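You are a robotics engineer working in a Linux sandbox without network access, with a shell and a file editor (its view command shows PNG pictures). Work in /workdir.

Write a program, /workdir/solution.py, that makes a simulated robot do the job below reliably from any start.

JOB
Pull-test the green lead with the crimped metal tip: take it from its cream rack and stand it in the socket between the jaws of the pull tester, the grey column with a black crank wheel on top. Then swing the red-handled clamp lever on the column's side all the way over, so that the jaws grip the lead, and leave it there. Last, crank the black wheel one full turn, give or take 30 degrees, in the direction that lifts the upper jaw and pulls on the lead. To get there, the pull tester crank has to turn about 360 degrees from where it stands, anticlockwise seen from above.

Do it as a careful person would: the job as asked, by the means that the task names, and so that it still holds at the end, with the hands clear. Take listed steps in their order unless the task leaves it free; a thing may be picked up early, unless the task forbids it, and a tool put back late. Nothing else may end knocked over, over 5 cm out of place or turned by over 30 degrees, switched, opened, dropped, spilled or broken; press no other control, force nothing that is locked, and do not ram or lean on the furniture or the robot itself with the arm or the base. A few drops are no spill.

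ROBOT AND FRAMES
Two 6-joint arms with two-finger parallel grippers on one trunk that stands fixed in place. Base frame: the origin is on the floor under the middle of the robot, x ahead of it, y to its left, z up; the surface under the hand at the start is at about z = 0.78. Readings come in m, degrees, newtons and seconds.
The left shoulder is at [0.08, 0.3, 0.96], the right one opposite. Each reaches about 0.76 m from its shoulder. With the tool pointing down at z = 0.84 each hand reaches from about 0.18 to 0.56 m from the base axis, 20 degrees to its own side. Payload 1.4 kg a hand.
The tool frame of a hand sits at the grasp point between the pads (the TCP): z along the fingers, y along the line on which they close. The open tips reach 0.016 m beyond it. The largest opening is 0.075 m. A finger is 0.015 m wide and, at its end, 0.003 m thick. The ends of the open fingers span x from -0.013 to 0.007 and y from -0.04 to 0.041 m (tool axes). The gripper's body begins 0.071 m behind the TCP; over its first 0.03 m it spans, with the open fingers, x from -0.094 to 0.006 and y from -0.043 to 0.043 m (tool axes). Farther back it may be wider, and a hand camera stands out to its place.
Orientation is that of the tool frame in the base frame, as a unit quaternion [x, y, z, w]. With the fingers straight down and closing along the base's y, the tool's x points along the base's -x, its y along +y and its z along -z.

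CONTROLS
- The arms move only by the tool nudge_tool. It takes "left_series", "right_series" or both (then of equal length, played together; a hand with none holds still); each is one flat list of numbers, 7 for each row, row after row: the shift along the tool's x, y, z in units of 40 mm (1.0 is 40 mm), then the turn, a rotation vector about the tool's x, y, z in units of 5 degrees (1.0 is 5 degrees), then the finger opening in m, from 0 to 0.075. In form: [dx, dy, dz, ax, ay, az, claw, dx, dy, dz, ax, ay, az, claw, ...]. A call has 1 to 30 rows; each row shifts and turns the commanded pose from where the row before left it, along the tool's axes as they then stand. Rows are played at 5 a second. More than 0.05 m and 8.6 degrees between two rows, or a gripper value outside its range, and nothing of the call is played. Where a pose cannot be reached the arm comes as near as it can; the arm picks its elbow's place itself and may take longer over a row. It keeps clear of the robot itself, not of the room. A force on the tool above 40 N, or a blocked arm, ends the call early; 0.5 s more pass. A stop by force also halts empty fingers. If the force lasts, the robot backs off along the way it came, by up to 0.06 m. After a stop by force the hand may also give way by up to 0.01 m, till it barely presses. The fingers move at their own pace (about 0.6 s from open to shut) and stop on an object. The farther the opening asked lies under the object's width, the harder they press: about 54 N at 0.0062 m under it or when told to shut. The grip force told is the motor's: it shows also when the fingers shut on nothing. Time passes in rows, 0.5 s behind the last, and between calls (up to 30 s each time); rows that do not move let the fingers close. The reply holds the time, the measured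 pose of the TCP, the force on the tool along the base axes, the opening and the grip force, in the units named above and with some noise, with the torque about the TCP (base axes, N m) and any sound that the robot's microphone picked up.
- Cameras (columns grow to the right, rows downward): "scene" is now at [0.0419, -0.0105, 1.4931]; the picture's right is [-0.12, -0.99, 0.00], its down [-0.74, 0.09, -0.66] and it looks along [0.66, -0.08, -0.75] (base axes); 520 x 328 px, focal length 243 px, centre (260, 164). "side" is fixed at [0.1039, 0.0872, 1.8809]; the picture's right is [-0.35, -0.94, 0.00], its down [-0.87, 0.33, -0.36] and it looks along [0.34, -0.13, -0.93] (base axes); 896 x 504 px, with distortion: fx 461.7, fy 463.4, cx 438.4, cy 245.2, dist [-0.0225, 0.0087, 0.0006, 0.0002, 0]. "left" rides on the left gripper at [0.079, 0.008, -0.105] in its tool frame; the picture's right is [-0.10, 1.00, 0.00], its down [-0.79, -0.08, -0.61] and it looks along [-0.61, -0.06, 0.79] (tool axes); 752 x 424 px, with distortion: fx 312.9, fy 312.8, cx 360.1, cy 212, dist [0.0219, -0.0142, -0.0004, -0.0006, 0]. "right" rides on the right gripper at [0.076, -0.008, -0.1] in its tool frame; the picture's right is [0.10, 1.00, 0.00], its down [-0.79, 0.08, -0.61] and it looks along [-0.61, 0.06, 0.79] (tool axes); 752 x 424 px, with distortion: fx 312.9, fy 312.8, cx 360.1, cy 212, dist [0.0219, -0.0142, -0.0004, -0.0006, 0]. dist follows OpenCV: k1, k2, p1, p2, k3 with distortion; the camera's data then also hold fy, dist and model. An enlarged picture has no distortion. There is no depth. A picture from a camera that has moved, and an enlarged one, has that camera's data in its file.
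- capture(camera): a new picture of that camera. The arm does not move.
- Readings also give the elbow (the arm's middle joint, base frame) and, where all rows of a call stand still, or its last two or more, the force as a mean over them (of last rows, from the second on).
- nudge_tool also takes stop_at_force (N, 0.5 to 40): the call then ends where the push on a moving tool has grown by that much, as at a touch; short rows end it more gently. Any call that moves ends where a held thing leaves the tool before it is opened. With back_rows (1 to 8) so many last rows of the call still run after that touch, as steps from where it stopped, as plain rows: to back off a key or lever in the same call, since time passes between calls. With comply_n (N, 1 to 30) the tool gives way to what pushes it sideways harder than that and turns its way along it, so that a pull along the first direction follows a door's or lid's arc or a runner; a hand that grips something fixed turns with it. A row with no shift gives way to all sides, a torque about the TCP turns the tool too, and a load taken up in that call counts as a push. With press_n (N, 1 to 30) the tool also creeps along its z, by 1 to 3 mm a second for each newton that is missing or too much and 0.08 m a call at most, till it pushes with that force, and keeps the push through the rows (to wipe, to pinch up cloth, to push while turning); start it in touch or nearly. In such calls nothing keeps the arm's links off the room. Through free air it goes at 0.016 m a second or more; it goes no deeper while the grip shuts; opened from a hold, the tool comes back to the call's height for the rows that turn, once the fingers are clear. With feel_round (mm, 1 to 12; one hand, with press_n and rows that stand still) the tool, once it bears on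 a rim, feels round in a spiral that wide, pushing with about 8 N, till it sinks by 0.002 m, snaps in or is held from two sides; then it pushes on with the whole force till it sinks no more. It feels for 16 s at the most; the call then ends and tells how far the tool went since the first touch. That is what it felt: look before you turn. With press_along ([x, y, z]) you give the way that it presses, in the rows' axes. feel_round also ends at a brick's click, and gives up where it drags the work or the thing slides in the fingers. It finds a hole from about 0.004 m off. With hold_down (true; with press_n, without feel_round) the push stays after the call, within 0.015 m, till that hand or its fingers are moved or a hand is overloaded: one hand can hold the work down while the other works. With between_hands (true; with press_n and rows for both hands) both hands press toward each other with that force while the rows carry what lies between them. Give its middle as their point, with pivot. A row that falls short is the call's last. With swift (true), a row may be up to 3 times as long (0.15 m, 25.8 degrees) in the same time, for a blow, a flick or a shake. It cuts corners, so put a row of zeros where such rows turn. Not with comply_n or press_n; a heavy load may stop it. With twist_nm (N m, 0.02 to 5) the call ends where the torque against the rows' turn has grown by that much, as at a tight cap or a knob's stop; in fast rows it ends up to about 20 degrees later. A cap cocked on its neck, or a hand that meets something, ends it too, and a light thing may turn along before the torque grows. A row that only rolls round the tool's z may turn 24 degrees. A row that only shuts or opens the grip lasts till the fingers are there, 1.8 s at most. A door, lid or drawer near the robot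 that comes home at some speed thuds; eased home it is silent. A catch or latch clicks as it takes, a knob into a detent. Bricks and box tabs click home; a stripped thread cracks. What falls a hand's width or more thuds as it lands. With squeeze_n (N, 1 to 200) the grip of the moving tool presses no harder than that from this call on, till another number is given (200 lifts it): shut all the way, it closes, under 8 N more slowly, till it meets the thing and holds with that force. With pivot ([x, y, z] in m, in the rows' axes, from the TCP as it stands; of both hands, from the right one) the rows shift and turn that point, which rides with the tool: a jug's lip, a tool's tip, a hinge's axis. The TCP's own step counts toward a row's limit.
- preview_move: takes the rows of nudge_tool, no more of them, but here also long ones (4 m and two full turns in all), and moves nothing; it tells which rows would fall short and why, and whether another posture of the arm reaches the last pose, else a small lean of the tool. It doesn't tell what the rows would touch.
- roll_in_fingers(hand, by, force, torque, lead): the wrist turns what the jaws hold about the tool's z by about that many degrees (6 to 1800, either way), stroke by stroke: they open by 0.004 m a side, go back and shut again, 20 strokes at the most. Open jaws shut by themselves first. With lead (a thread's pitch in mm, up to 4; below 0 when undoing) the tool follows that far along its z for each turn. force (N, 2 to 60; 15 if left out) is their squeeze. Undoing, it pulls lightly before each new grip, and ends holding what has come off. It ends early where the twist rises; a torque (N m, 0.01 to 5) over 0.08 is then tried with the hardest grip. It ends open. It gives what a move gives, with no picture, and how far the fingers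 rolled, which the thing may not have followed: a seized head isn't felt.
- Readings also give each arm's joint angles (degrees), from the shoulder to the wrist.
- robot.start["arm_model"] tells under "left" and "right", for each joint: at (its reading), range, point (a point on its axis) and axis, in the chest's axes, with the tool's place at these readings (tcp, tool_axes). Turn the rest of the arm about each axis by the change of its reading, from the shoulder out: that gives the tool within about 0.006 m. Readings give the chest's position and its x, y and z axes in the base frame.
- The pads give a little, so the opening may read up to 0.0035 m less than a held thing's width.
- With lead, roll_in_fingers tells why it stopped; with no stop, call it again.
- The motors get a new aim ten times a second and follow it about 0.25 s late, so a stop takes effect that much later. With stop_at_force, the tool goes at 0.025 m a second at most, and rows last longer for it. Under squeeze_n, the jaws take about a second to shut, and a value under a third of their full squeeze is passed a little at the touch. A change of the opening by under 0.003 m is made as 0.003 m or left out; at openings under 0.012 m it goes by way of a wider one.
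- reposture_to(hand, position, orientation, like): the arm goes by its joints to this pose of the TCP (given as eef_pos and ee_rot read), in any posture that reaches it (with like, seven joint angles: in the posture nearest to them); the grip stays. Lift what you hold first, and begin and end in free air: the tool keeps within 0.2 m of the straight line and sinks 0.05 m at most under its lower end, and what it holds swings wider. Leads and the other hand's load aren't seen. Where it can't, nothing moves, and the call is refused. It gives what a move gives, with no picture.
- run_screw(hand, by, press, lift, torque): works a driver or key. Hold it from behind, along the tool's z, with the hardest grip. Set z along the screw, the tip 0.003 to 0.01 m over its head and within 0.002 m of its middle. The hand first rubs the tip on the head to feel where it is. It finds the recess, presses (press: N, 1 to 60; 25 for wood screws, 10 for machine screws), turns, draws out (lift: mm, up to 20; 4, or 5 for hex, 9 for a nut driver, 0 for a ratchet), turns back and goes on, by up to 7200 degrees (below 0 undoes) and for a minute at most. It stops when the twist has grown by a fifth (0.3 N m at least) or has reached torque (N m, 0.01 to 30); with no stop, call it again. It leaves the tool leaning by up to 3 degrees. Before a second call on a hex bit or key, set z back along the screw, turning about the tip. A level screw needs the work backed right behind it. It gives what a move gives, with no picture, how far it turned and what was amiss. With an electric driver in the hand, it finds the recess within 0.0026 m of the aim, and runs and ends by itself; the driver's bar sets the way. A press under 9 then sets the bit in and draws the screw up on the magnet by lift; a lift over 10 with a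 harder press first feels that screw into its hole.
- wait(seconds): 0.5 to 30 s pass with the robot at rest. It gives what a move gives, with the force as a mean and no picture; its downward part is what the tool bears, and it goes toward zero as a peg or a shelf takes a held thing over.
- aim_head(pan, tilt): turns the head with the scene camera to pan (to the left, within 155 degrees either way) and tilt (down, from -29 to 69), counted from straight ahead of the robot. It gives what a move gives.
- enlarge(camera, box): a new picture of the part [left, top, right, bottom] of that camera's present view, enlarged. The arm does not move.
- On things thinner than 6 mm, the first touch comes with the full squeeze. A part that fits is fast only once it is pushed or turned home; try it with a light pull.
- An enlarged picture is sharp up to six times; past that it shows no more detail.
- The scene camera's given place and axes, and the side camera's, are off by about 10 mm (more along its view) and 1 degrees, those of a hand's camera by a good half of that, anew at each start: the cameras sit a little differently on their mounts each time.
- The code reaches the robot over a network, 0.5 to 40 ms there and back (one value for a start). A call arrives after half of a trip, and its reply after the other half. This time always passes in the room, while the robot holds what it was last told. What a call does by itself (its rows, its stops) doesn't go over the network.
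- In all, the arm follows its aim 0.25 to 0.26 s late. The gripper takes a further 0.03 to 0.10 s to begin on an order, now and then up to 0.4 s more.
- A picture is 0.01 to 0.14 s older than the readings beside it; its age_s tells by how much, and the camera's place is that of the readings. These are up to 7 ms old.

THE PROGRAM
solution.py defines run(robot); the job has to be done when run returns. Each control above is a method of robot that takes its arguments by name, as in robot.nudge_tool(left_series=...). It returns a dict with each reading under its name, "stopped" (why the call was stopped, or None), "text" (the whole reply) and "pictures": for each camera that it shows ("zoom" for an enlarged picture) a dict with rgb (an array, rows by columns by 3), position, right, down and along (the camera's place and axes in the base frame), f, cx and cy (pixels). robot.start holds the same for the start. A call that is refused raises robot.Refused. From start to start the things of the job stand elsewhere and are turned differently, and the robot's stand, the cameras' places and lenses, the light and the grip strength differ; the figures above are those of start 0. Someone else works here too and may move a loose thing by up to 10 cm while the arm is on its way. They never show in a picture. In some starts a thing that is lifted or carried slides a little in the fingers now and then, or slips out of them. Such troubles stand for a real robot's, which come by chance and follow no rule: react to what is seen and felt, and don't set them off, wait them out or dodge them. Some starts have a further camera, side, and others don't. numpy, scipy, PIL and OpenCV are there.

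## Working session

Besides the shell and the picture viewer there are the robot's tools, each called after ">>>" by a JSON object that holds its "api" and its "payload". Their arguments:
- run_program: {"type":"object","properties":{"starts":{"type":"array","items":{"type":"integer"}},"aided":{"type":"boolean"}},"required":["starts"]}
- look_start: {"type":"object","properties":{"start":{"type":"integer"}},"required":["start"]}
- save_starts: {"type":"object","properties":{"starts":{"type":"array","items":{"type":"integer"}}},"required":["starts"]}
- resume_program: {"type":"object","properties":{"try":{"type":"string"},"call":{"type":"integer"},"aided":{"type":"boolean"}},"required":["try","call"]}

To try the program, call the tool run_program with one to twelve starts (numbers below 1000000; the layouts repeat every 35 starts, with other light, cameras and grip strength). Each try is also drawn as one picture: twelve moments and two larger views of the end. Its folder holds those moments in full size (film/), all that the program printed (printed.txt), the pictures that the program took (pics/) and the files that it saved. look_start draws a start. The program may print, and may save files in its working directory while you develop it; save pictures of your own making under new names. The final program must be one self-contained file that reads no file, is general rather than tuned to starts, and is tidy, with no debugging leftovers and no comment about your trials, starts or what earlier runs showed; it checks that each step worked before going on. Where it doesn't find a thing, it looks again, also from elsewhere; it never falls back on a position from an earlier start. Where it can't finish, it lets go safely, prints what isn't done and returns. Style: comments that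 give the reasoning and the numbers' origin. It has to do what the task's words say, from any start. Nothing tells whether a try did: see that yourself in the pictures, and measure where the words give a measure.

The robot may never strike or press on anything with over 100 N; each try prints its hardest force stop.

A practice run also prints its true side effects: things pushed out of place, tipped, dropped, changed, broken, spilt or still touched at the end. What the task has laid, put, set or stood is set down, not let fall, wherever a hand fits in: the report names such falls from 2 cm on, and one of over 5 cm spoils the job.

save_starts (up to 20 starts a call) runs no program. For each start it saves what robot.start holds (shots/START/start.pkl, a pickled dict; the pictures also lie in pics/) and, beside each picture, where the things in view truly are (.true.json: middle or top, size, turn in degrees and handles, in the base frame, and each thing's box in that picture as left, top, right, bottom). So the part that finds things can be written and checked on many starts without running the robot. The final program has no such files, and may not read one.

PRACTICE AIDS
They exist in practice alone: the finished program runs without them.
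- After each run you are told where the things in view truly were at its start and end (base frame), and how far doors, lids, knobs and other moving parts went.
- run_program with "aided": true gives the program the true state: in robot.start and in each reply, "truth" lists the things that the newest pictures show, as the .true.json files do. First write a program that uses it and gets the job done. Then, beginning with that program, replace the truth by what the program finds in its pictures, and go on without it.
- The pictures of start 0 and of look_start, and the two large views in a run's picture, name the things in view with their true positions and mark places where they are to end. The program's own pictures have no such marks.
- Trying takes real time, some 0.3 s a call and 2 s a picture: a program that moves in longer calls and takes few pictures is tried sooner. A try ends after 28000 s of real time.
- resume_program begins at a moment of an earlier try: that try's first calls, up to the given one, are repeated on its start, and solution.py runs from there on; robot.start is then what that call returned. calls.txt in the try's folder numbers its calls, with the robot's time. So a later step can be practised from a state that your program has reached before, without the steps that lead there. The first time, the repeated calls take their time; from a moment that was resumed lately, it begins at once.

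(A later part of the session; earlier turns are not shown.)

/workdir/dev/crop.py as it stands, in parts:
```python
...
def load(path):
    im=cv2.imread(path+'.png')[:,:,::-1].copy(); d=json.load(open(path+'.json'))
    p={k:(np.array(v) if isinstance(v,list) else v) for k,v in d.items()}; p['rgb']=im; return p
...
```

View /tmp/m.png

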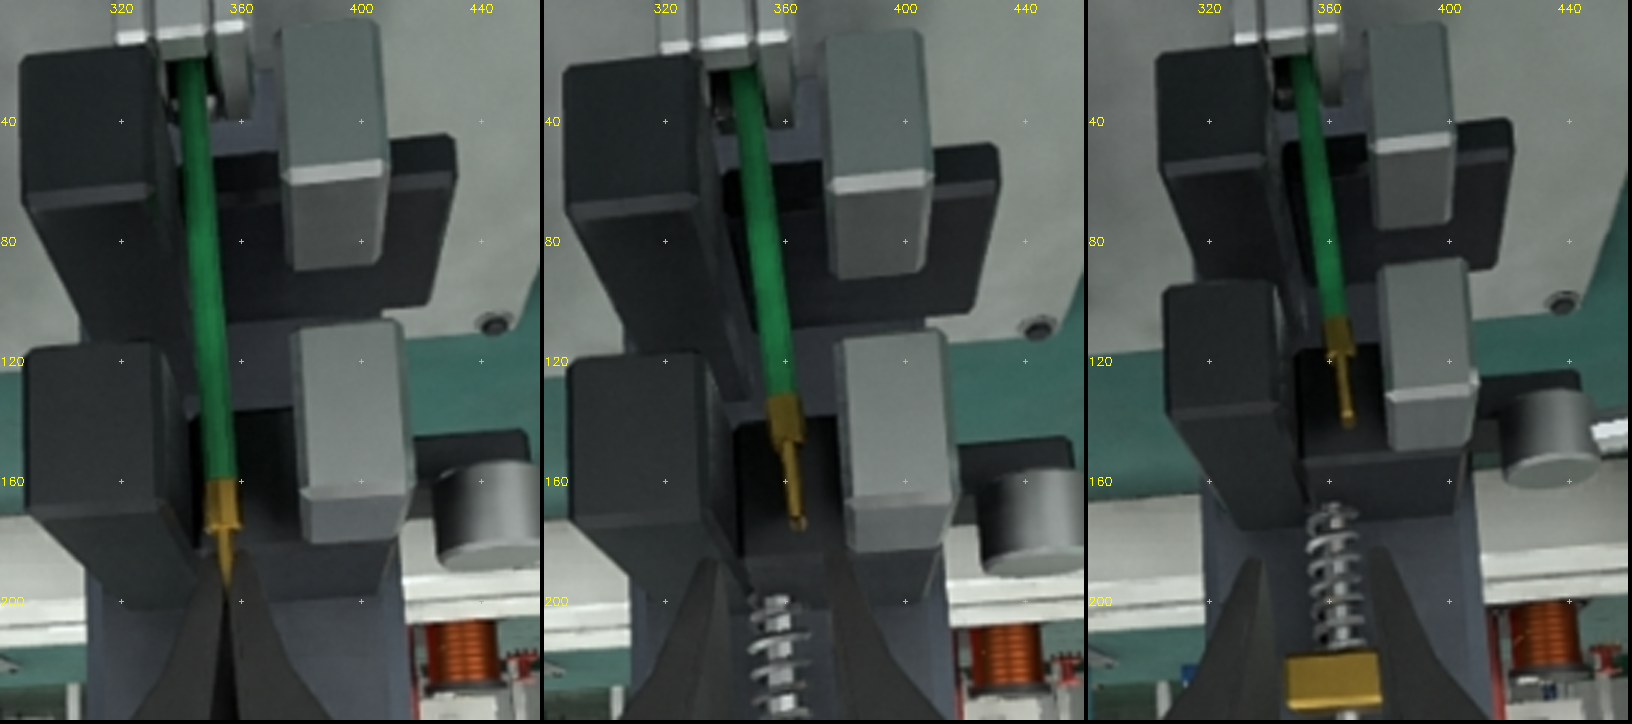

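```bash
cd /workdir; ls; ls dev src runs; cat src/a.py
```

```text
build.sh
dev
kin.py
pics
runs
shots
solution.py
src
start0
summ.py
dev:
ba.py
bp.py
crop.py
dims.py
e1.py
e2.py
e3.py
e4.py
e5.py
e6.py
e7.py
e8.py
e9.py
fing.py
fing2.py
lib0.py
model.py
mont.py
ov.py
plot.py
rack.py
reach.py
t1.py
vis.py
x1.py

runs:
002_start1
004_start0
005_start0
006_start2
007_start1
008_start1
009_start0
010_start0
010_start19
011_start19
012_start0
013_start0
014_start0

src:
a.py
b.py
import itertools
import cv2
import numpy as np
from scipy.spatial import ConvexHull
from scipy.spatial.transform import Rotation as Rot


def unit(v):
    return v / np.linalg.norm(v, axis=-1, keepdims=True)


def turn(axis, degrees):
    return Rot.from_euler(axis, degrees, degrees=True).as_matrix()


def block(x0, x1, y0, y1, z0, z1, bevel):
    """Corners of a box with bevelled edges."""
    mid = np.array([x0 + x1, y0 + y1, z0 + z1]) / 2
    half = np.array([x1 - x0, y1 - y0, z1 - z0]) / 2
    return np.array([mid + np.array(s) * (half - bevel * (np.arange(3) != k))
                     for s in itertools.product((-1, 1), repeat=3) for k in range(3)])


def rod(a, b, radius, sides=24):
    """Corners of a round rod from a to b."""
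    a, b = np.array(a, float), np.array(b, float)
    u = unit(np.cross(b - a, [0.3, 0.9, 0.3]))
    v = unit(np.cross(b - a, u))
    t = np.arange(sides)[:, None] * 2 * np.pi / sides
    ring = radius * (np.cos(t) * u + np.sin(t) * v)
    return np.vstack([a + ring, b + ring])


class Shape:
    """Convex parts (corners in mm, spacing of edge samples in mm) and the edges that they show."""

    def __init__(self, parts):
        self.planes, rows = [], []
        for k, (corners, gap) in enumerate(parts):
            hull = ConvexHull(corners)
            self.planes.append(np.unique(hull.equations.round(5), axis=0))
            for i, (tri, near) in enumerate(zip(hull.simplices, hull.neighbors)):
                for m, j in enumerate(near):
                    n1, n2 = hull.equations[i, :3], hull.equations[j, :3]
                    if j < i or n1 @ n2 > 0.9999 or not gap:
                        continue
                    a, b = corners[np.delete(tri, m)]
                    n = int(np.linalg.norm(b - a) / gap + 0.4)
                    rows += [np.r_[a + (b - a) * (s + 0.5) / n, unit(b - a), n1, n2, k] for s in range(n)]
        rows = np.array(rows)
        self.at, self.way, self.n1, self.n2 = (rows[:, i:i + 3] for i in (0, 3, 6, 9))
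        self.part = rows[:, 12]
        self.crease = (self.n1 * self.n2).sum(1) < 0.85

    def hidden(self, points, eye, own=None):
        """Which points lie behind a part, seen from eye."""
        sight = eye - points
        out = np.zeros(len(points), bool)
        for k, planes in enumerate(self.planes):
            rate = sight @ planes[:, :3].T
            rate[np.abs(rate) < 1e-9] = 1e-9
            t = -(points @ planes[:, :3].T + planes[:, 3] + 0.05) / rate
            enter = np.where(rate < 0, t, 0).max(1).clip(0)
            leave = np.where(rate > 0, t, 1).min(1)
            out |= (enter < leave) & (True if own is None else own != k)
        return out

    def edges(self, eye):
        sight = eye - self.at
        f1, f2 = (sight * self.n1).sum(1) > 0, (sight * self.n2).sum(1) > 0
        i = np.flatnonzero((f1 != f2) | (f1 & f2 & self.crease))
        i = i[~self.hidden(self.at[i], eye, self.part[i])]
        return self.at[i], self.way[i], (f1 != f2)[i]


class View:
    """An undistorted picture with its camera's place (mm) and axes (rows: right, down, along)."""

    def __init__(self, picture):
        self.f, self.c = picture['f'], np.array([picture['cx'], picture['cy']])
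        self.rgb = np.ascontiguousarray(picture['rgb'])
        if 'dist' in picture:
            K = np.array([[self.f, 0, self.c[0]], [0, picture['fy'], self.c[1]], [0, 0, 1]])
            K2 = K.copy()
            K2[1, 1] = self.f
            maps = cv2.initUndistortRectifyMap(K, np.array(picture['dist']), None, K2, self.rgb.shape[1::-1], cv2.CV_32FC1)
            self.rgb = cv2.remap(self.rgb, *maps, cv2.INTER_CUBIC, borderMode=cv2.BORDER_REPLICATE)
        self.eye = np.array(picture['position']) * 1000
        self.axes = Rot.from_matrix([picture['right'], picture['down'], picture['along']]).as_matrix()
        self.size = np.array(self.rgb.shape[1::-1])

    def pixel(self, local):
        return self.c + self.f * local[..., :2] / local[..., 2:]

    def ray(self, uv):
        uv = np.asarray(uv, float)
        return unit(np.concatenate([(uv - self.c) / self.f, np.ones(uv.shape[:-1] + (1,))], -1))

    def field(self, blur):
        """Edge strength and doubled edge direction at each pixel."""
        if not hasattr(self, 'fields'):
            self.fields = {}
        if blur not in self.fields:
            im = np.sqrt(self.rgb / max(np.percentile(self.rgb, 95), 1)).astype(np.float32)
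            im = cv2.GaussianBlur(im, (0, 0), blur)
            gx, gy = (cv2.Scharr(im, cv2.CV_32F, *d) * blur / 32 for d in ((1, 0), (0, 1)))
            xx, yy, xy = (gx * gx).sum(2), (gy * gy).sum(2), (gx * gy).sum(2)
            size = np.sqrt(xx + yy) + 1e-6
            self.fields[blur] = np.dstack([size, (xx - yy) / size ** 2, 2 * xy / size ** 2]).astype(np.float32)
        return self.fields[blur]


def sample(image, uv):
    uv = np.asarray(uv, np.float32)
    return cv2.remap(image, uv[..., 0], uv[..., 1], cv2.INTER_LINEAR)


class Fit:
    """A camera's place and axes in the frame of a shape, found by laying the shape's edges on the picture's."""

    def __init__(self, view, shape, axes, eye, blind=None):
        self.view, self.shape, self.axes, self.eye, self.blind = view, shape, axes, eye, blind
        self.score = 0

    def local(self, points):
        return (np.asarray(points, float) - self.eye) @ self.axes.T

    def pixel(self, points):
        return self.view.pixel(self.local(points))

    def outline(self, margin=-3):
        points, ways, rim = self.shape.edges(self.eye)
        X, W = self.local(points), ways @ self.axes.T
        X[:, 2] = X[:, 2].clip(1)
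        uv = self.view.pixel(X)
        along = W[:, :2] - X[:, :2] / X[:, 2:] * W[:, 2:]
        keep = ((uv > -margin) & (uv < self.view.size + margin)).all(1) & (np.linalg.norm(along, axis=1) > 0.2)
        if self.blind is not None:
            keep &= ~self.blind(X / X[:, 2:])
        normal = unit(along[keep])[:, ::-1] * [1, -1]
        return X[keep], uv[keep], normal, np.where(rim[keep], 1, 0.5)

    def move(self, step):
        """Turn (radians) and shift (mm) the shape in the camera's axes."""
        self.axes = Rot.from_rotvec(step[:3]).as_matrix() @ self.axes
        self.eye = self.eye - self.axes.T @ step[3:]

    def profiles(self, reach, blur):
        X, uv, n, weight = self.outline()
        f = self.view.f
        g = np.c_[n, -(n * X[:, :2]).sum(1) / X[:, 2]] * f / X[:, 2:]
        J = np.c_[np.cross(X, g), g]
        d = np.arange(-reach, reach + 0.1, 0.5)
        m = sample(self.view.field(blur), uv[:, None] + d[:, None] * n[:, None])
        agree = m[..., 1] * (n[:, :1] ** 2 - n[:, 1:] ** 2) + m[..., 2] * 2 * n[:, :1] * n[:, 1:]
        return J, weight, d, m[..., 0], agree

    def search(self, spread, blur):
        """Cross-entropy search for the step that puts most of the edges on edges of the same direction."""
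        J, weight, d, size, agree = self.profiles(3 * spread, blur)
        table = size / (size + 0.03) * agree * np.abs(agree) * weight[:, None]
        table[:, [0, -1]] = 0
        cov = np.linalg.inv(J.T @ J / len(J) / spread ** 2 * 2 + np.diag([0.1 ** -2] * 3 + [15. ** -2] * 3))
        rng, mean, rows = np.random.default_rng(0), np.zeros(6), np.arange(len(J))
        for _ in range(10):
            steps = mean + rng.standard_normal((200, 6)) @ np.linalg.cholesky(cov).T
            cells = np.rint((steps @ J.T - d[0]) * 2).astype(int).clip(0, len(d) - 1)
            best = steps[np.argsort(-table[rows, cells].sum(1))[:25]]
            cov = 0.3 * cov + 0.7 * (best - mean).T @ (best - mean) / len(best)
            mean = best.mean(0)
        self.move(mean)

    def polish(self, blur=0.9):
        """Least squares to the nearest edge; score is the share of the outline that lies within a pixel of one."""
        for reach in (2.5, 2, 1.5, 1.5, 1.2, 1.2):
            J, weight, d, size, agree = self.profiles(4, blur)
            mid, before, after = size[:, 1:-1], size[:, :-2], size[:, 2:]
            peak = (mid > before) & (mid >= after) & (agree[:, 1:-1] > 0.7) & (mid > 0.008)
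            where = d[1:-1] + 0.25 * (after - before) / np.maximum(2 * mid - before - after, 1e-9)
            worth = peak * mid / (mid + 0.02) * (1 - (where / reach) ** 2).clip(0) ** 2
            pick = np.arange(len(J)), worth.argmax(1)
            w, miss = worth[pick] * weight, np.where(worth[pick] > 0, where[pick], 0)
            H = (J.T * w) @ J + np.diag([0.01 ** -2] * 3 + [2. ** -2] * 3)
            self.move(np.linalg.solve(H, (J.T * w) @ miss))
        self.score = w.sum() / weight.sum()
        return self

    def refine(self, spread):
        while spread > 1.4:
            self.search(spread, round(max(0.9, spread / 3.5), 1))
            spread /= 2
        return self.polish()


def find(view, shape, axes, eye, centre, shift, rolls, scales, blind=None, tries=4):
    """The best Fit within shift pixels of a guess, over rolls (degrees) and scales about the point centre."""
    m = view.field(1.2)
    m = cv2.GaussianBlur(m[..., 1:] * (m[..., :1] / (m[..., :1] + 0.03)), (0, 0), 1.5)
    pad = 2 * int(shift / 2)
    m = np.pad(m[::2, ::2], ((pad // 2,) * 2, (pad // 2,) * 2, (0, 0)))
    found = []
    for roll, scale in itertools.product(rolls, scales):
        sight = unit(centre - eye)
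        fit = Fit(view, shape, axes @ Rot.from_rotvec(sight * np.radians(roll)).as_matrix(), centre + (eye - centre) / scale, blind)
        X, uv, n, weight = fit.outline(0)
        if len(uv) < 50:
            continue
        stamp = np.zeros((m.shape[0] - pad, m.shape[1] - pad, 2), np.float32)
        cell = np.minimum(np.rint(uv / 2).astype(int), np.array(stamp.shape[1::-1]) - 1)
        np.add.at(stamp, (cell[:, 1], cell[:, 0]), np.c_[n[:, 0] ** 2 - n[:, 1] ** 2, 2 * n[:, 0] * n[:, 1]] * weight[:, None])
        match = cv2.matchTemplate(m, stamp, cv2.TM_CCORR) / weight.sum()
        for _ in range(2):
            _, top, _, (x, y) = cv2.minMaxLoc(match)
            found.append((top, fit, np.array([2 * x - pad, 2 * y - pad])))
            match[max(y - 4, 0):y + 5, max(x - 4, 0):x + 5] = -1
    fits = []
    for top, fit, offset in sorted(found, key=lambda a: -a[0])[:tries]:
        a = unit(fit.local(centre))
        b = view.ray(fit.pixel(centre) + offset)
        fit = Fit(view, shape, Rot.from_rotvec(np.cross(a, b)).as_matrix() @ fit.axes, fit.eye, blind)
        fits.append(fit.refine(7))
    return max(fits, key=lambda fit: fit.score, default=None)
```

```bash
cd /workdir; cat src/b.py
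```

```text
def frame(place=(0, 0, 0), axes=np.eye(3)):
    pose = np.eye(4)
    pose[:3, :3], pose[:3, 3] = axes, place
    return pose


def aimed(place, heading, pitch, roll=0):
    """A tool pose whose fingers point along heading (degrees to the left) and pitch (degrees down)."""
    return frame(place, turn('z', heading) @ turn('y', pitch - 90) @ np.diag([-1, 1, -1]) @ turn('z', roll))


def carry(pose, points):
    return np.asarray(points, float) @ pose[:3, :3].T + pose[:3, 3]


def gap(a, b):
    """Shift (mm) and turn (radians) from pose a to pose b."""
    return np.r_[b[:3, 3] - a[:3, 3], Rot.from_matrix(b[:3, :3] @ a[:3, :3].T).as_rotvec()]


def moved(pose, step):
    return frame(pose[:3, 3] + step[:3], Rot.from_rotvec(step[3:]).as_matrix() @ pose[:3, :3])


inv = np.linalg.inv


class Arm:
    def __init__(self, robot, side):
        self.robot, self.side = robot, side
        model = robot.start['arm_model'][side]
        self.live = [i for i, (low, high) in enumerate(model['range']) if high > low]
        chest = frame(np.array(robot.start['chest position']) * 1000, np.array(robot.start['chest axes']).T)
        self.axes = unit(np.array(model['axis'])[self.live]) @ chest[:3, :3].T
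        self.points = carry(chest, np.array(model['point'])[self.live] * 1000)
        self.zero = np.radians(model['at'])[self.live]
        self.low, self.high = np.radians(model['range'])[self.live].T
        self.tool = chest @ frame(np.array(model['tcp']) * 1000, Rot.from_matrix(np.array(model['tool_axes']).T).as_matrix())
        self.claw, self.offset, self.twist = 75, np.zeros(3), np.eye(4)
        self.read(robot.start)
        self.home = self.aim = self.reading

    def forward(self, q):
        pose, axes, points = np.eye(4), [], []
        for axis, point, R in zip(self.axes, self.points, Rot.from_rotvec(self.axes * (q - self.zero)[:, None]).as_matrix()):
            axes.append(pose[:3, :3] @ axis)
            points.append(carry(pose, point))
            pose = pose @ frame(point - R @ point, R)
        pose = pose @ self.tool
        return pose, np.c_[np.cross(axes, pose[:3, 3] - points), axes].T

    def solve(self, goal, q):
        weight = np.array([1, 1, 1, 100, 100, 100])
        for _ in range(25):
            pose, J = self.forward(q)
            miss, J = gap(pose, goal) * weight, J * weight[:, None]
            if np.linalg.norm(miss) < 0.02:
                break
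            step = np.linalg.solve(J.T @ J + 4 * np.eye(6), J.T @ miss)
            q = np.clip(q + step / max(1, np.abs(step).max() / 0.3), self.low, self.high)
        return q, np.linalg.norm(miss)

    def read(self, reply):
        self.reply = reply
        self.reading = frame(np.array(reply[self.side + '_eef_pos']) * 1000, Rot.from_quat(reply[self.side + '_ee_rot']).as_matrix())
        self.force = np.array(reply[self.side + '_force'])
        self.width = reply[self.side + '_width'] * 1000
        self.q = np.radians(reply[self.side + '_joint angles'])[self.live]

    @property
    def pose(self):
        return frame(self.offset) @ self.reading @ self.twist

    def as_read(self, pose):
        return frame(-self.offset) @ pose @ self.twist.T

    def correct(self, pose):
        self.offset = pose[:3, 3] - self.reading[:3, 3]
        self.twist = frame(axes=self.reading[:3, :3].T @ pose[:3, :3])

    def play(self, aims, step=30, rest=2, **options):
        rows = []
        for aim in aims:
            start, way = self.aim, gap(self.aim, aim)
            count = int(max(np.linalg.norm(way[:3]) / step, np.degrees(np.linalg.norm(way[3:])) / 6)) + 1
            for i in range(count):
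                last, self.aim = self.aim, moved(start, way * (i + 1) / count)
                row = gap(np.eye(4), inv(last) @ self.aim)
                rows.append([*row[:3] / 40, *np.degrees(row[3:]) / 5, self.claw / 1000])
        rows += [[0] * 6 + [self.claw / 1000]] * rest
        for i in range(0, len(rows), 30):
            self.read(self.robot.nudge_tool(**{self.side + '_series': np.ravel(rows[i:i + 30]).tolist()}, **options))
            if self.reply['stopped']:
                self.aim = self.reading
                return False
        return True

    def go(self, *goals, **options):
        return self.play([self.as_read(goal) for goal in goals], **options)

    def shift(self, way, **options):
        return self.play([frame(way) @ self.aim], **options)

    def grip(self, opening, **options):
        self.claw = opening
        return self.play([], rest=4, **options)

    def lower(self, point, goal, stride=4):
        for _ in range(30):
            miss = goal - carry(self.pose, point)
            if miss[2] > -1:
                break
            self.shift([*0.7 * miss[:2], np.clip(0.6 * miss[2], -stride, -1)], step=2, rest=1)
        return miss


def tester_parts():
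    parts = []
    for z in (59, 107):
        parts += [(block(-12, 14, 14, 30, z - 13, z + 13, 1.5), 2), (block(-12, 60, -25, -4.5, z - 13, z + 13, 1.5), 2)]
    return parts + [
        (block(16, 60, -4.5, 30, 94, 120, 1.5), 3), (block(15, 60, -4.5, 45, 46, 56, 1.5), 3),
        (block(-10.5, 10.5, -10.5, -4.5, 0, 45, 1), 2), (block(-10.5, 10.5, 4.5, 10.5, 0, 45, 1), 2),
        (block(-10.5, -4.5, -4.5, 4.5, 0, 45, 1), 2), (block(4.5, 10.5, -4.5, 4.5, 0, 45, 1), 2),
        (block(-10.5, 10.5, -10.5, 10.5, -12, 0, 1), 2),
        (block(34, 60, -12, 12, 155, 167, 1.5), 2), (rod([47, 0, 167], [47, 0, 212], 2.5), 3), (rod([47, 0, 120], [47, 0, 155], 6.5), 0),
        (block(60, 130, -35, 35, -12, 220, 5), 4), (block(45, 60, 30, 60, 90, 101, 1.5), 3), (rod([40, 50, 102], [40, 50, 118], 10), 3),
        (block(-30, 170, -260, -100, -12, 153, 5), 5), (block(-60, 210, -300, 100, -20, -12, 2), 5),
        (rod([95, 0, 222], [95, 0, 234], 53), 8)]


def rack_parts():
    parts = [(block(-30, -4, -100, 100, 8, 48, 1.5), 5), (block(4, 30, -100, 100, 8, 48, 1.5), 5), (block(-30, 30, -100, 100, 0, 8, 1.5), 5)]
    for y in (-80, -40, 0, 40, 80):
        parts += [(rod([0, y, 48], [0, y, 106.5], 2.3, 16), 2), (rod([0, y, 106.5], [0, y, 114], 2.8, 16), 1),
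                  (block(-3, 3, y - 1, y + 1, 114, 126, 0.2), 1.5), (block(-4, 4, y + 4, min(y + 36, 100), 8, 48, 0.1), 3)]
    return parts + [(block(-4, 4, -100, -84, 8, 48, 0.1), 3)]


class Fingers:
    LINE = np.array([[5.47, 15.04, -30.46], [5.3, 7.56, -12.01], [4.96, 2.72, 16.1], [4.13, 0.06, 15.66], [-7.51, -0.2, 13.87], [-35.89, 0.99, -18.42]])

    def __init__(self, opening):
        rows = []
        for side in (-1, 1):
            line = (self.LINE + [0, opening / 2, 0]) * [1, side, 1]
            for a, b, count in zip(line, line[1:], (30, 30, 8, 16, 30)):
                rows += [np.r_[a + (b - a) * (i + 0.5) / count, unit(b - a)] for i in range(count)]
        self.rows = np.array(rows)

    def edges(self, eye):
        return self.rows[:, :3], self.rows[:, 3:], np.ones(len(self.rows), bool)


TESTER, RACK = Shape(tester_parts()), Shape(rack_parts())


def trace(fit, foot, neck, reach):
    """The green sleeve near the line from foot to neck: two points of it, moved across the line of sight, and how much of it shows."""
    rgb = fit.view.rgb.astype(np.float32)
    green = np.clip(rgb[..., 1] - np.maximum(rgb[..., 0], rgb[..., 2]), 0, None)
    share = 0
    for cell in (reach / 40, 0.05):
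        across = unit(np.cross(neck - foot, fit.eye - neck))
        t = np.linspace(0.03, 0.97, 90)
        middle = foot + t[:, None] * (neck - foot)
        uv = fit.pixel(middle)
        seen = ((uv > 2) & (uv < fit.view.size - 3)).all(1) & ~fit.solid.hidden(middle, fit.eye)
        if seen.sum() < 10:
            return foot, neck, 0
        t, middle = t[seen], middle[seen]
        d = np.arange(-40, 41) * cell

        def band(low, high):
            offsets = d[:, None] + np.linspace(low, high, 9)
            uv = fit.pixel(middle[:, None] + offsets.reshape(-1, 1) * across)
            return sample(green, uv).reshape(len(t), len(d), -1).mean(2)

        core = band(-2, 2)
        ridge = np.clip(core - np.maximum(band(-4.2, -2.5), band(2.5, 4.2)), 0, None)
        ends = np.mgrid[:81, :81].reshape(2, -1).T
        cells = np.rint(ends[:, :1] * (1 - t) + ends[:, 1:] * t).astype(int)
        best = np.sqrt(ridge)[np.arange(len(t)), cells].sum(1).argmax()
        foot, neck = foot + d[ends[best, 0]] * across, neck + d[ends[best, 1]] * across
        pick = np.arange(len(t)), cells[best]
        share = np.mean(ridge[pick] > np.maximum(6, 0.25 * core[pick]))
    return foot, neck, share


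def collar(fit, foot, neck, reach):
    """The point of the near surface at which the green sleeve gives way to brass, or None."""
    along = unit(neck - foot)
    across = unit(np.cross(along, fit.eye - neck))
    s = np.arange(-reach - 4, reach + 4, 0.1)
    line = neck + s[:, None] * along + 2.5 * np.cross(across, along)
    rgb = sample(fit.view.rgb.astype(np.float32), fit.pixel(line[:, None] + np.linspace(-1.5, 1.5, 7)[:, None] * across)).mean(1)
    mean = np.array([np.convolve(c, np.ones(40) / 40, 'valid') for c in rgb.T]).T
    below, above = mean[:-40], mean[40:]
    worth = (below[:, 1] - below[:, 0]) - (above[:, 1] - above[:, 0])
    i = worth.argmax()
    green = below[i, 1] > 1.2 * max(below[i, 0], below[i, 2])
    brass = above[i, 0] > above[i, 1] > 1.2 * above[i, 2]
    return line[i + 40] if green and brass else None
```

```bash
cd /workdir; cat dev/x1.py; echo ------; cat dev/e8.py; echo ------; cat dev/e9.py; cat dev/crop.py dev/mont.py
```

```text
np.set_printoptions(precision=1,suppress=True,linewidth=170)
def truth(r):
    T={}
    for t in r['truth']: T.setdefault(t['name'],t)
    return T
def cpose(fit): return frame(fit.eye,fit.axes.T)
def snap(robot,cam):
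    r=robot.capture(camera=cam); snap.r=r
    return View(r['pictures'][cam])
def zoomto(robot,cam,v,uv,k):
    half=v.size/2/k; c=np.clip(uv,half+.01,v.size-half-.01)
    return View(robot.enlarge(camera=cam,box=[float(x) for x in(*(c-half),*(c+half))])['pictures']['zoom'])
def calib(arm):
    v=View(arm.robot.start['pictures'][arm.side]); c=inv(arm.pose)@cpose(v)
    f=find(v,Fingers(75),c[:3,:3].T,c[:3,3],np.zeros(3),30,(-1.5,0,1.5),(.93,.96,1,1.04,1.08),tries=2)
    arm.mount=cpose(f); print('calib',round(f.score,2),gap(c,arm.mount)*[1,1,1,57,57,57])
def look(arm,shape,obj,centre,tag=''):
    v=snap(arm.robot,arm.side); c=inv(obj)@arm.pose@arm.mount
    f=find(v,shape,c[:3,:3].T,c[:3,3],np.array(centre,float),v.f*.17,(-4,0,4),(.93,1,1.07))
    arm.correct(obj@cpose(f)@inv(arm.mount)); print('look',tag,round(f.score,2),'off',arm.offset,gap(np.eye(4),arm.twist)[3:]*57.3,'tool in obj',(inv(obj)@arm.pose)[:3,3])
    arm.fit=f
    return obj
LOG=[]
_play=Arm.play
def play(self,*a,**k):
    ok=_play(self,*a,**k); r=self.reply; t=truth(r) if 'truth' in r else {}
    LOG.append(dict(side=self.side,t=r['clock'],aim=self.aim,read=self.reading,pose=self.pose,F=self.force,M=np.array(r[self.side+'_ft_torque']),q=self.q,w=self.width,lever=t.get('pull tester clamp lever',{}).get('now'),crank=t.get('pull tester crank',{}).get('now')))
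    import pickle; pickle.dump(LOG,open('log.pkl','wb'))
    return ok
Arm.play=play
def go(arm,*goals,**kw):
    ok=arm.go(*goals,**kw); r=arm.reply
    ex=[l for l in r['text'].split('\n') if not any(l.startswith(k) for k in('clock','left_','right_','chest','head','left joints','right joints'))]
    print(arm.side,'t',r['clock'],'err',(gap(goals[-1],arm.pose)*[1,1,1,57.3,57.3,57.3]) if goals else '','F',arm.force,'w %.1f'%arm.width,r[arm.side+'_gripper_force'],r['stopped'] or '',ex or '')
    return ok
def lead(r):
    t=truth(r).get('crimped lead'); return t and (t['centre'],t['tilt'],t['yaw'])
NONE=Shape([(block(1000,1001,0,1,0,1,.1),.5)])
def sub(robot,cam,fit,centre,k):
    z=zoomto(robot,cam,fit.view,fit.pixel(centre),k)
    f=Fit(z,fit.shape,z.axes@fit.view.axes.T@fit.axes,fit.eye); return f
def standing(fit,foot,height,solid):
    fit.solid=solid; foot=np.array(foot,float)
    a,b,share=trace(fit,foot,foot+[0,0,98.5],8); c=collar(fit,a,b,12)
    if c is None: print('no collar',share); return None
    ray=c-fit.eye; p=fit.eye+ray*(height-fit.eye[2])/ray[2]; p+=2.5*unit(ray*[1,1,0])
    print('standing',a,b,round(share,2),p); return p
------
def run(robot):
    T=truth(robot.start); S=np.array(T['pull tester lead socket']['top'])*1000; G=np.array(T['crimped lead']['centre'])*1000
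    L=Arm(robot,'left'); R=Arm(robot,'right'); calib(L)
    rack=frame([G[0],G[1]-40,780]); tester=frame(S); p=48
    while L.solve(aimed(S+[5,0,200],0,p+2),L.q)[1]>.5: p-=2
    print('pitch',p)
    L.claw=24
    go(L,aimed(L.pose[:3,3]+[0,0,100],0,78),rack@aimed([-7,40,126+70],0,p))
    rack=look(L,RACK,rack,[0,0,70]); standing(L.fit,[0,40,8],106.5,NONE)
    A=np.array([4.5,0,16])
    tool=aimed([0,0,0],0,p); tool[:3,3]=np.array([0,40,126-9])-tool[:3,:3]@A
    go(L,rack@frame([0,0,25])@tool)
    rack=look(L,RACK,rack,[0,0,70]); n=standing(L.fit,[0,40,8],106.5,NONE)
    print('miss',L.lower(A,carry(rack,[0,40,117])))
    rack=look(L,RACK,rack,[0,0,70]); standing(L.fit,[0,40,8],106.5,NONE); print('tip',carry(inv(rack)@L.pose,A))
    L.claw=0; go(L,rest=4)
    rack=look(L,RACK,rack,[0,0,70]);print(lead(snap.r)); standing(L.fit,[0,40,8],106.5,NONE)
    hold=inv(L.pose)@rack@frame([0,40,8])
    L.shift([0,0,80],step=10)
    go(L,tester@frame([-70,4.5,70])@inv(hold))
    tester=look(L,TESTER,tester,[30,0,100]);print(lead(snap.r))
    go(L,tester@frame([-45,4.5,68])@inv(hold))
    go(R,aimed(R.pose[:3,3]+[0,0,100],0,78),aimed(S+[-120,-150,210],60,50))
    tester=look(L,TESTER,tester,[30,0,100]);print(lead(snap.r))
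    look(R,TESTER,frame(S),[30,0,100]) if setattr(R,'mount',inv(R.home)@cpose(View(robot.start['pictures']['right']))) is None else 0
    g=inv(tester)@L.pose@hold; foot,neck=carry(g,[[0,0,0],[0,0,98.5]]); print('guess',foot,neck)
    planes=[]
    for f in(L.fit,R.fit,sub(robot,'right',R.fit,(foot+neck)/2,2)):
        f.solid=TESTER; a,b,share=trace(f,foot,neck,10); print(a,b,share,collar(f,a,b,12)); nn=unit(np.cross(a-f.eye,b-f.eye)); planes.append((nn,nn@f.eye))
    N=np.array([planes[0][0],planes[2][0],[0,0,1]]); foot,neck=[np.linalg.solve(N,[planes[0][1],planes[2][1],z]) for z in(foot[2],neck[2])]
    c=collar(L.fit,foot,neck,12); up=unit(neck-foot); neck=neck+up*((c-neck)@up); foot=neck-98.5*up; print('stereo',foot,neck)
    x=unit(np.cross(g[:3,1],up)); hold=inv(L.pose)@tester@frame(foot,np.c_[x,np.cross(up,x),up])
    lean=turn('x',-1.5)
    go(L,tester@frame([0,3,68],lean)@inv(hold),step=8)
    def see():
        nonlocal tester
        tester=look(L,TESTER,tester,[30,0,100]); f=L.fit; f.solid=TESTER
        foot,neck=carry(inv(tester)@L.pose@hold,[[0,0,0],[0,0,98.5]]); a,b,sh=trace(f,foot,neck,6); print('  at',foot,neck,'seen',a,b,round(sh,2),lead(snap.r))
    see()
    print('miss',L.lower(hold[:3,3],carry(tester,[0,0,52]))); see()
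    print('miss',L.lower(hold[:3,3],carry(tester,[0,0,38]),3)); see()
    print('miss',L.lower(hold[:3,3],carry(tester,[0,0,14]))); see()
    L.claw=16; go(L,rest=4)
    tester=look(L,TESTER,tester,[30,0,100]); standing(L.fit,[0,0,0],98.5,TESTER); print(lead(snap.r))
    L.shift([-30,0,40]); go(R,aimed(R.home[:3,3]+[0,0,100],0,78))
    tester=look(L,TESTER,tester,[30,0,100]); standing(L.fit,[0,0,0],98.5,TESTER); print(lead(snap.r))
    # lever
    def lev(a,up=0): return aimed(np.array([40,50,110+up])+turn('z',104.5+a)@[66,0,0],-60+a*50/70,45)
    L.claw=40; go(L,tester@frame([-20,0,0])@lev(0,70),tester@lev(0,30))
    tester=look(L,TESTER,tester,[30,0,100])
    go(L,tester@lev(0,4),step=5)
    tester=look(L,TESTER,tester,[30,0,100]); L.grip(0); go(L)
    base=L.aim
    for d in([15,4,0],[30,8,0],[0,0,0],[0,0,25],[0,0,-25],[0,0,0]):
        L.play([frame(d)@base],step=8); go(L)
    kp=np.array([80,80,80,10,10,10])*1000.
    def angle():
        d=carry(inv(tester),L.pose[:3,3])-[40,50,110]; return np.degrees(np.arctan2(d[1],d[0]))%360-104.5,np.hypot(*d[:2]),d[2]
    F=0
    for k in range(26):
        a=min(angle()[0],70); t=turn('z',194.5+a)@[1,0,0]
        F=min(max(-L.force@t,0),28); a+=7
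        g=L.as_read(tester@lev(a)); q=L.solve(g,L.q)[0]; P,J=L.forward(q)
        L.play([moved(g,J@(J[:3].T@(turn('z',194.5+a)@[F,0,0])/kp))],step=8)
        print('   lever',truth(L.reply).get('pull tester clamp lever',{}).get('now'),'cmd %.0f F %.1f'%(a,F),'hand %.1f r %.1f z %.1f'%angle(),L.force,'w %.1f'%L.width,gap(L.aim,L.reading)*[1,1,1,57,57,57],L.reply['stopped'])
        if F>=28 or L.reply['stopped']: break
    snap(robot,'left')
    L.play([L.reading],step=10); L.play([L.reading],step=10); L.grip(34); go(L); L.shift([0,0,60])
    tester=look(L,TESTER,tester,[30,0,100]); standing(L.fit,[0,0,0],98.5,TESTER); print(lead(snap.r))
    # crank: views
    L.claw=50
    go(L,tester@aimed([-40,30,250],-25,30),tester@aimed([10,-5,285],-30,25)); look(L,TESTER,tester,[80,0,200])
    go(L,tester@aimed([45,-20,285],-30,15)); snap(robot,'left')
    go(L,tester@aimed([92,-43,280],-30,12),step=10); v=snap(robot,'left')
    sv=snap(robot,'scene'); zoomto(robot,'scene',sv,sv.pixel((S+[60,0,230]-sv.eye)@sv.axes.T),3)
------
def run(robot):
    import pickle
    print(list(robot.start.keys()))
    old=pickle.load(open('/workdir/runs/013_start0/log.pkl','rb'))[-1]
    r=robot.wait(seconds=.5); robot.start.update(r)
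    robot.start.setdefault('arm_model',pickle.load(open('/workdir/shots/0/start.pkl','rb'))['arm_model'])
    L=Arm(robot,'left'); L.correct(old['pose']); L.claw=50; tester=frame([510,20,800]); robot.capture(camera='scene')
    def knob(a,h=-30): 
        g=aimed(np.array([95,0,283])+turn('z',a)@[0,-45,0],h,15); return tester@g@frame([0,0,0])
    go(L,knob(0),step=5); L.grip(0); go(L)
    kp=np.array([80,80,80,10,10,10])*1000.; a=0
    for k in range(32):
        d=carry(inv(tester),L.pose[:3,3])-[95,0,283]; m=np.degrees(np.arctan2(d[1],d[0]))+90; m=a+(m-a+180)%360-180
        print('crank',truth(L.reply).get('pull tester crank',{}).get('now'),'cmd %.0f hand %.0f r %.1f z %.1f'%(a,m,np.hypot(*d[:2]),d[2]),L.force,L.reply['left_ft_torque'],'w %.1f'%L.width,gap(L.aim,L.reading)*[1,1,1,57,57,57],L.reply['stopped'])
        if m>350 or L.reply['stopped'] or L.width<10: break
        F=np.clip(-L.force@turn('z',m)[:,0],0,22); a=m+20; aims=[]
        for b in(m+7,m+14,m+20):
            g=L.as_read(knob(b)); q=L.solve(g,L.q)[0]; P,J=L.forward(q); aims.append(moved(g,J@(J[:3].T@(turn('z',b)[:,0]*F)/kp)))
        L.play(aims,step=8)
        if k%5==4: snap(robot,'left')
    L.play([L.reading],step=10); L.grip(50); print(truth(L.reply).get('pull tester crank',{}).get('now'))
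    print(truth(robot.wait(seconds=5)).get('pull tester crank',{}).get('now'))
import numpy as np, cv2, json
def load(path):
    im=cv2.imread(path+'.png')[:,:,::-1].copy(); d=json.load(open(path+'.json'))
    p={k:(np.array(v) if isinstance(v,list) else v) for k,v in d.items()}; p['rgb']=im; return p
def crop(im,box,k,gamma=0.6,step=20):
    x0,y0,x1,y1=box
    c=cv2.resize(im[y0:y1,x0:x1],None,fx=k,fy=k,interpolation=cv2.INTER_CUBIC)
    c=(255*(c/255.)**gamma).astype(np.uint8)
    for x in range((x0//step+1)*step,x1,step):
        X=int((x-x0+.5)*k); cv2.putText(c,str(x),(X-12,12),0,0.4,(255,255,0),1)
        for y in range((y0//step+1)*step,y1,step):
            Y=int((y-y0+.5)*k); cv2.drawMarker(c,(X,Y),(0,255,255),cv2.MARKER_CROSS,4,1)
    for y in range((y0//step+1)*step,y1,step): cv2.putText(c,str(y),(0,int((y-y0+.5)*k)+4),0,0.4,(255,255,0),1)
    return c
def save(ims,path='/tmp/m.png',cols=99):
    rows=[]
    for i in range(0,len(ims),cols):
        r=ims[i:i+cols]; h=max(a.shape[0] for a in r); rows.append(np.hstack([np.pad(a,((0,h-a.shape[0]),(0,4),(0,0))) for a in r]))
    w=max(r.shape[1] for r in rows)
    cv2.imwrite(path,np.vstack([np.pad(r,((0,4),(0,w-r.shape[1]),(0,0))) for r in rows])[:,:,::-1])
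import sys
from PIL import Image, ImageDraw
# mont.py cols scale files...
cols=int(sys.argv[1]); sc=float(sys.argv[2]); fs=sys.argv[3:]
ims=[Image.open(f).convert('RGB') for f in fs]
ims=[i.resize((int(i.width*sc),int(i.height*sc)),Image.LANCZOS) for i in ims]
w=max(i.width for i in ims); h=max(i.height for i in ims)
W=Image.new('RGB',(w*cols,h*((len(ims)+cols-1)//cols)))
for k,i in enumerate(ims):
    ImageDraw.Draw(i).text((2,2),'/'.join(fs[k].split('/')[-3:]),fill=(255,255,0)); W.paste(i,(w*(k%cols),h*(k//cols)))
W.save('/tmp/m.png')
```

View /workdir/start0/pics/000_scene.png

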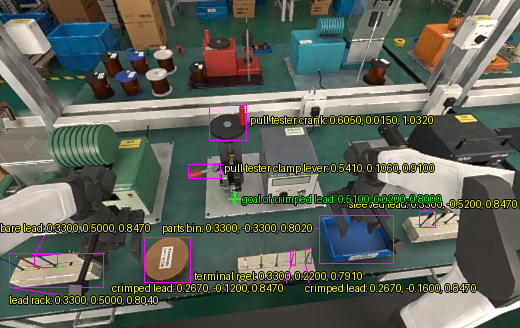

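```bash
cd /workdir; ls shots; ls shots/0 shots/0/pics; ls pics | head; ls runs/013_start0 runs/013_start0/pics; cat shots/0/pics/*scene.true.json | python3 -c "
import json,sys
d=json.load(sys.stdin)
print(type(d))
for t in (d if isinstance(d,list) else d.get('things',d)): print(t)
"
```

```text
0
1
10
11
14
15
16
18
19
2
20
21
23
24
26
27
3
33
34
4
43
47
5
52
6
7
9
shots/0:
pics
start.pkl

shots/0/pics:
000_left.json
000_left.png
000_left.true.json
000_right.json
000_right.png
000_right.true.json
000_scene.json
000_scene.png
000_scene.true.json
000_side.json
000_side.png
000_side.true.json
runs/013_start0:
calls.txt
film
film.png
log.pkl
pics
printed.txt
solution.py

runs/013_start0/pics:
000_left.json
000_left.png
000_right.json
000_right.png
000_scene.json
000_scene.png
000_side.json
000_side.png
002_left.json
002_left.png
005_left.json
005_left.png
015_left.json
015_left.png
018_left.json
018_left.png
022_left.json
022_left.png
026_left.json
026_left.png
027_right.json
027_right.png
028_zoom.json
028_zoom.png
030_left.json
030_left.png
039_left.json
039_left.png
047_left.json
047_left.png
058_left.json
058_left.png
061_left.json
061_left.png
065_left.json
065_left.png
067_left.json
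067_left.png
070_left.json
070_left.png
101_left.json
101_left.png
108_left.json
108_left.png
111_left.json
111_left.png
113_left.json
113_left.png
115_left.json
115_left.png
116_scene.json
116_scene.png
117_zoom.json
117_zoom.png
<class 'dict'>
{'name': 'crimped lead', 'centre': [0.267, -0.04, 0.847], 'size': [0.005, 0.005, 0.118], 'yaw': -180.0, 'tilt': 0, 'foot_top_z': [0.788, 0.906]}
{'name': 'pull tester lead socket', 'top': [0.51, 0.02, 0.8], 'size': [0.009, 0.009], 'yaw': -90.0}
{'name': 'pull tester clamp lever', 'centre': [0.541, 0.106, 0.91], 'handles': [[0.534, 0.132, 0.91]], 'moves': 'turns', 'axis': [0.0, 0.0, 1.0], 'pivot': [0.55, 0.07, 0.91], 'now': 0.0, 'shut_open': [0.0, 70.0], 'box': [188, 164, 220, 178]}
{'name': 'pull tester crank', 'centre': [0.605, 0.015, 1.032], 'handles': [[0.605, -0.025, 1.067]], 'moves': 'turns', 'axis': [0.0, 0.0, 1.0], 'pivot': [0.605, 0.02, 1.022], 'now': -0.0, 'shut_open': [0.0, 360.0], 'box': [209, 105, 246, 140]}
{'name': 'parts bin', 'centre': [0.33, -0.33, 0.802], 'size': [0.18, 0.12, 0.045], 'yaw': -90.0, 'tilt': 0, 'foot_top_z': [0.78, 0.825], 'box': [319, 215, 393, 263]}
{'name': 'terminal reel', 'centre': [0.33, 0.22, 0.791], 'size': [0.12, 0.12, 0.022], 'yaw': -1.0, 'tilt': 0, 'foot_top_z': [0.78, 0.802], 'box': [144, 237, 190, 282]}
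{'name': 'bare lead', 'centre': [0.33, 0.42, 0.847], 'size': [0.005, 0.005, 0.118], 'yaw': 0.0, 'tilt': 0, 'foot_top_z': [0.788, 0.906]}
{'name': 'crimped lead', 'centre': [0.267, -0.16, 0.847], 'size': [0.005, 0.005, 0.118], 'yaw': 180.0, 'tilt': 0, 'foot_top_z': [0.788, 0.906], 'box': [305, 248, 311, 263]}
{'name': 'crimping machine start button', 'centre': [0.471, 0.349, 0.843], 'handles': [[0.467, 0.349, 0.843]], 'moves': 'slides', 'axis': [1.0, 0.0, 0.0], 'now': -0.0, 'shut_open': [0.0, 0.004]}
{'name': 'crimped lead', 'centre': [0.267, -0.12, 0.847], 'size': [0.005, 0.005, 0.118], 'yaw': 180.0, 'tilt': 0, 'foot_top_z': [0.788, 0.906], 'box': [290, 250, 295, 265]}
{'name': 'pull tester zero button', 'centre': [0.471, -0.195, 0.843], 'handles': [[0.467, -0.195, 0.843]], 'moves': 'slides', 'axis': [1.0, 0.0, 0.0], 'now': -0.0, 'shut_open': [0.0, 0.004]}
{'name': 'crimping machine power switch', 'centre': [0.468, 0.407, 0.84], 'handles': [[0.462, 0.407, 0.84]], 'moves': 'turns', 'axis': [1.0, 0.0, 0.0], 'pivot': [0.48, 0.407, 0.84], 'now': -0.0, 'shut_open': [0.0, 90.0]}
{'name': 'bare lead', 'centre': [0.33, 0.5, 0.847], 'size': [0.005, 0.005, 0.118], 'yaw': 0.0, 'tilt': 0, 'foot_top_z': [0.788, 0.906], 'box': [34, 254, 57, 267]}
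{'name': 'lead rack', 'centre': [0.33, 0.5, 0.804], 'size': [0.2, 0.06, 0.048], 'yaw': -90.0, 'tilt': 0, 'foot_top_z': [0.78, 0.828], 'box': [9, 253, 103, 287]}
{'name': 'sleeved lead', 'centre': [0.33, -0.52, 0.847], 'size': [0.005, 0.005, 0.118], 'yaw': 0.0, 'tilt': 0, 'foot_top_z': [0.788, 0.906], 'box': [419, 211, 435, 227]}
{'name': 'crimped lead', 'centre': [0.267, -0.08, 0.847], 'size': [0.005, 0.005, 0.118], 'yaw': 180.0, 'tilt': 0, 'foot_top_z': [0.788, 0.906]}
```

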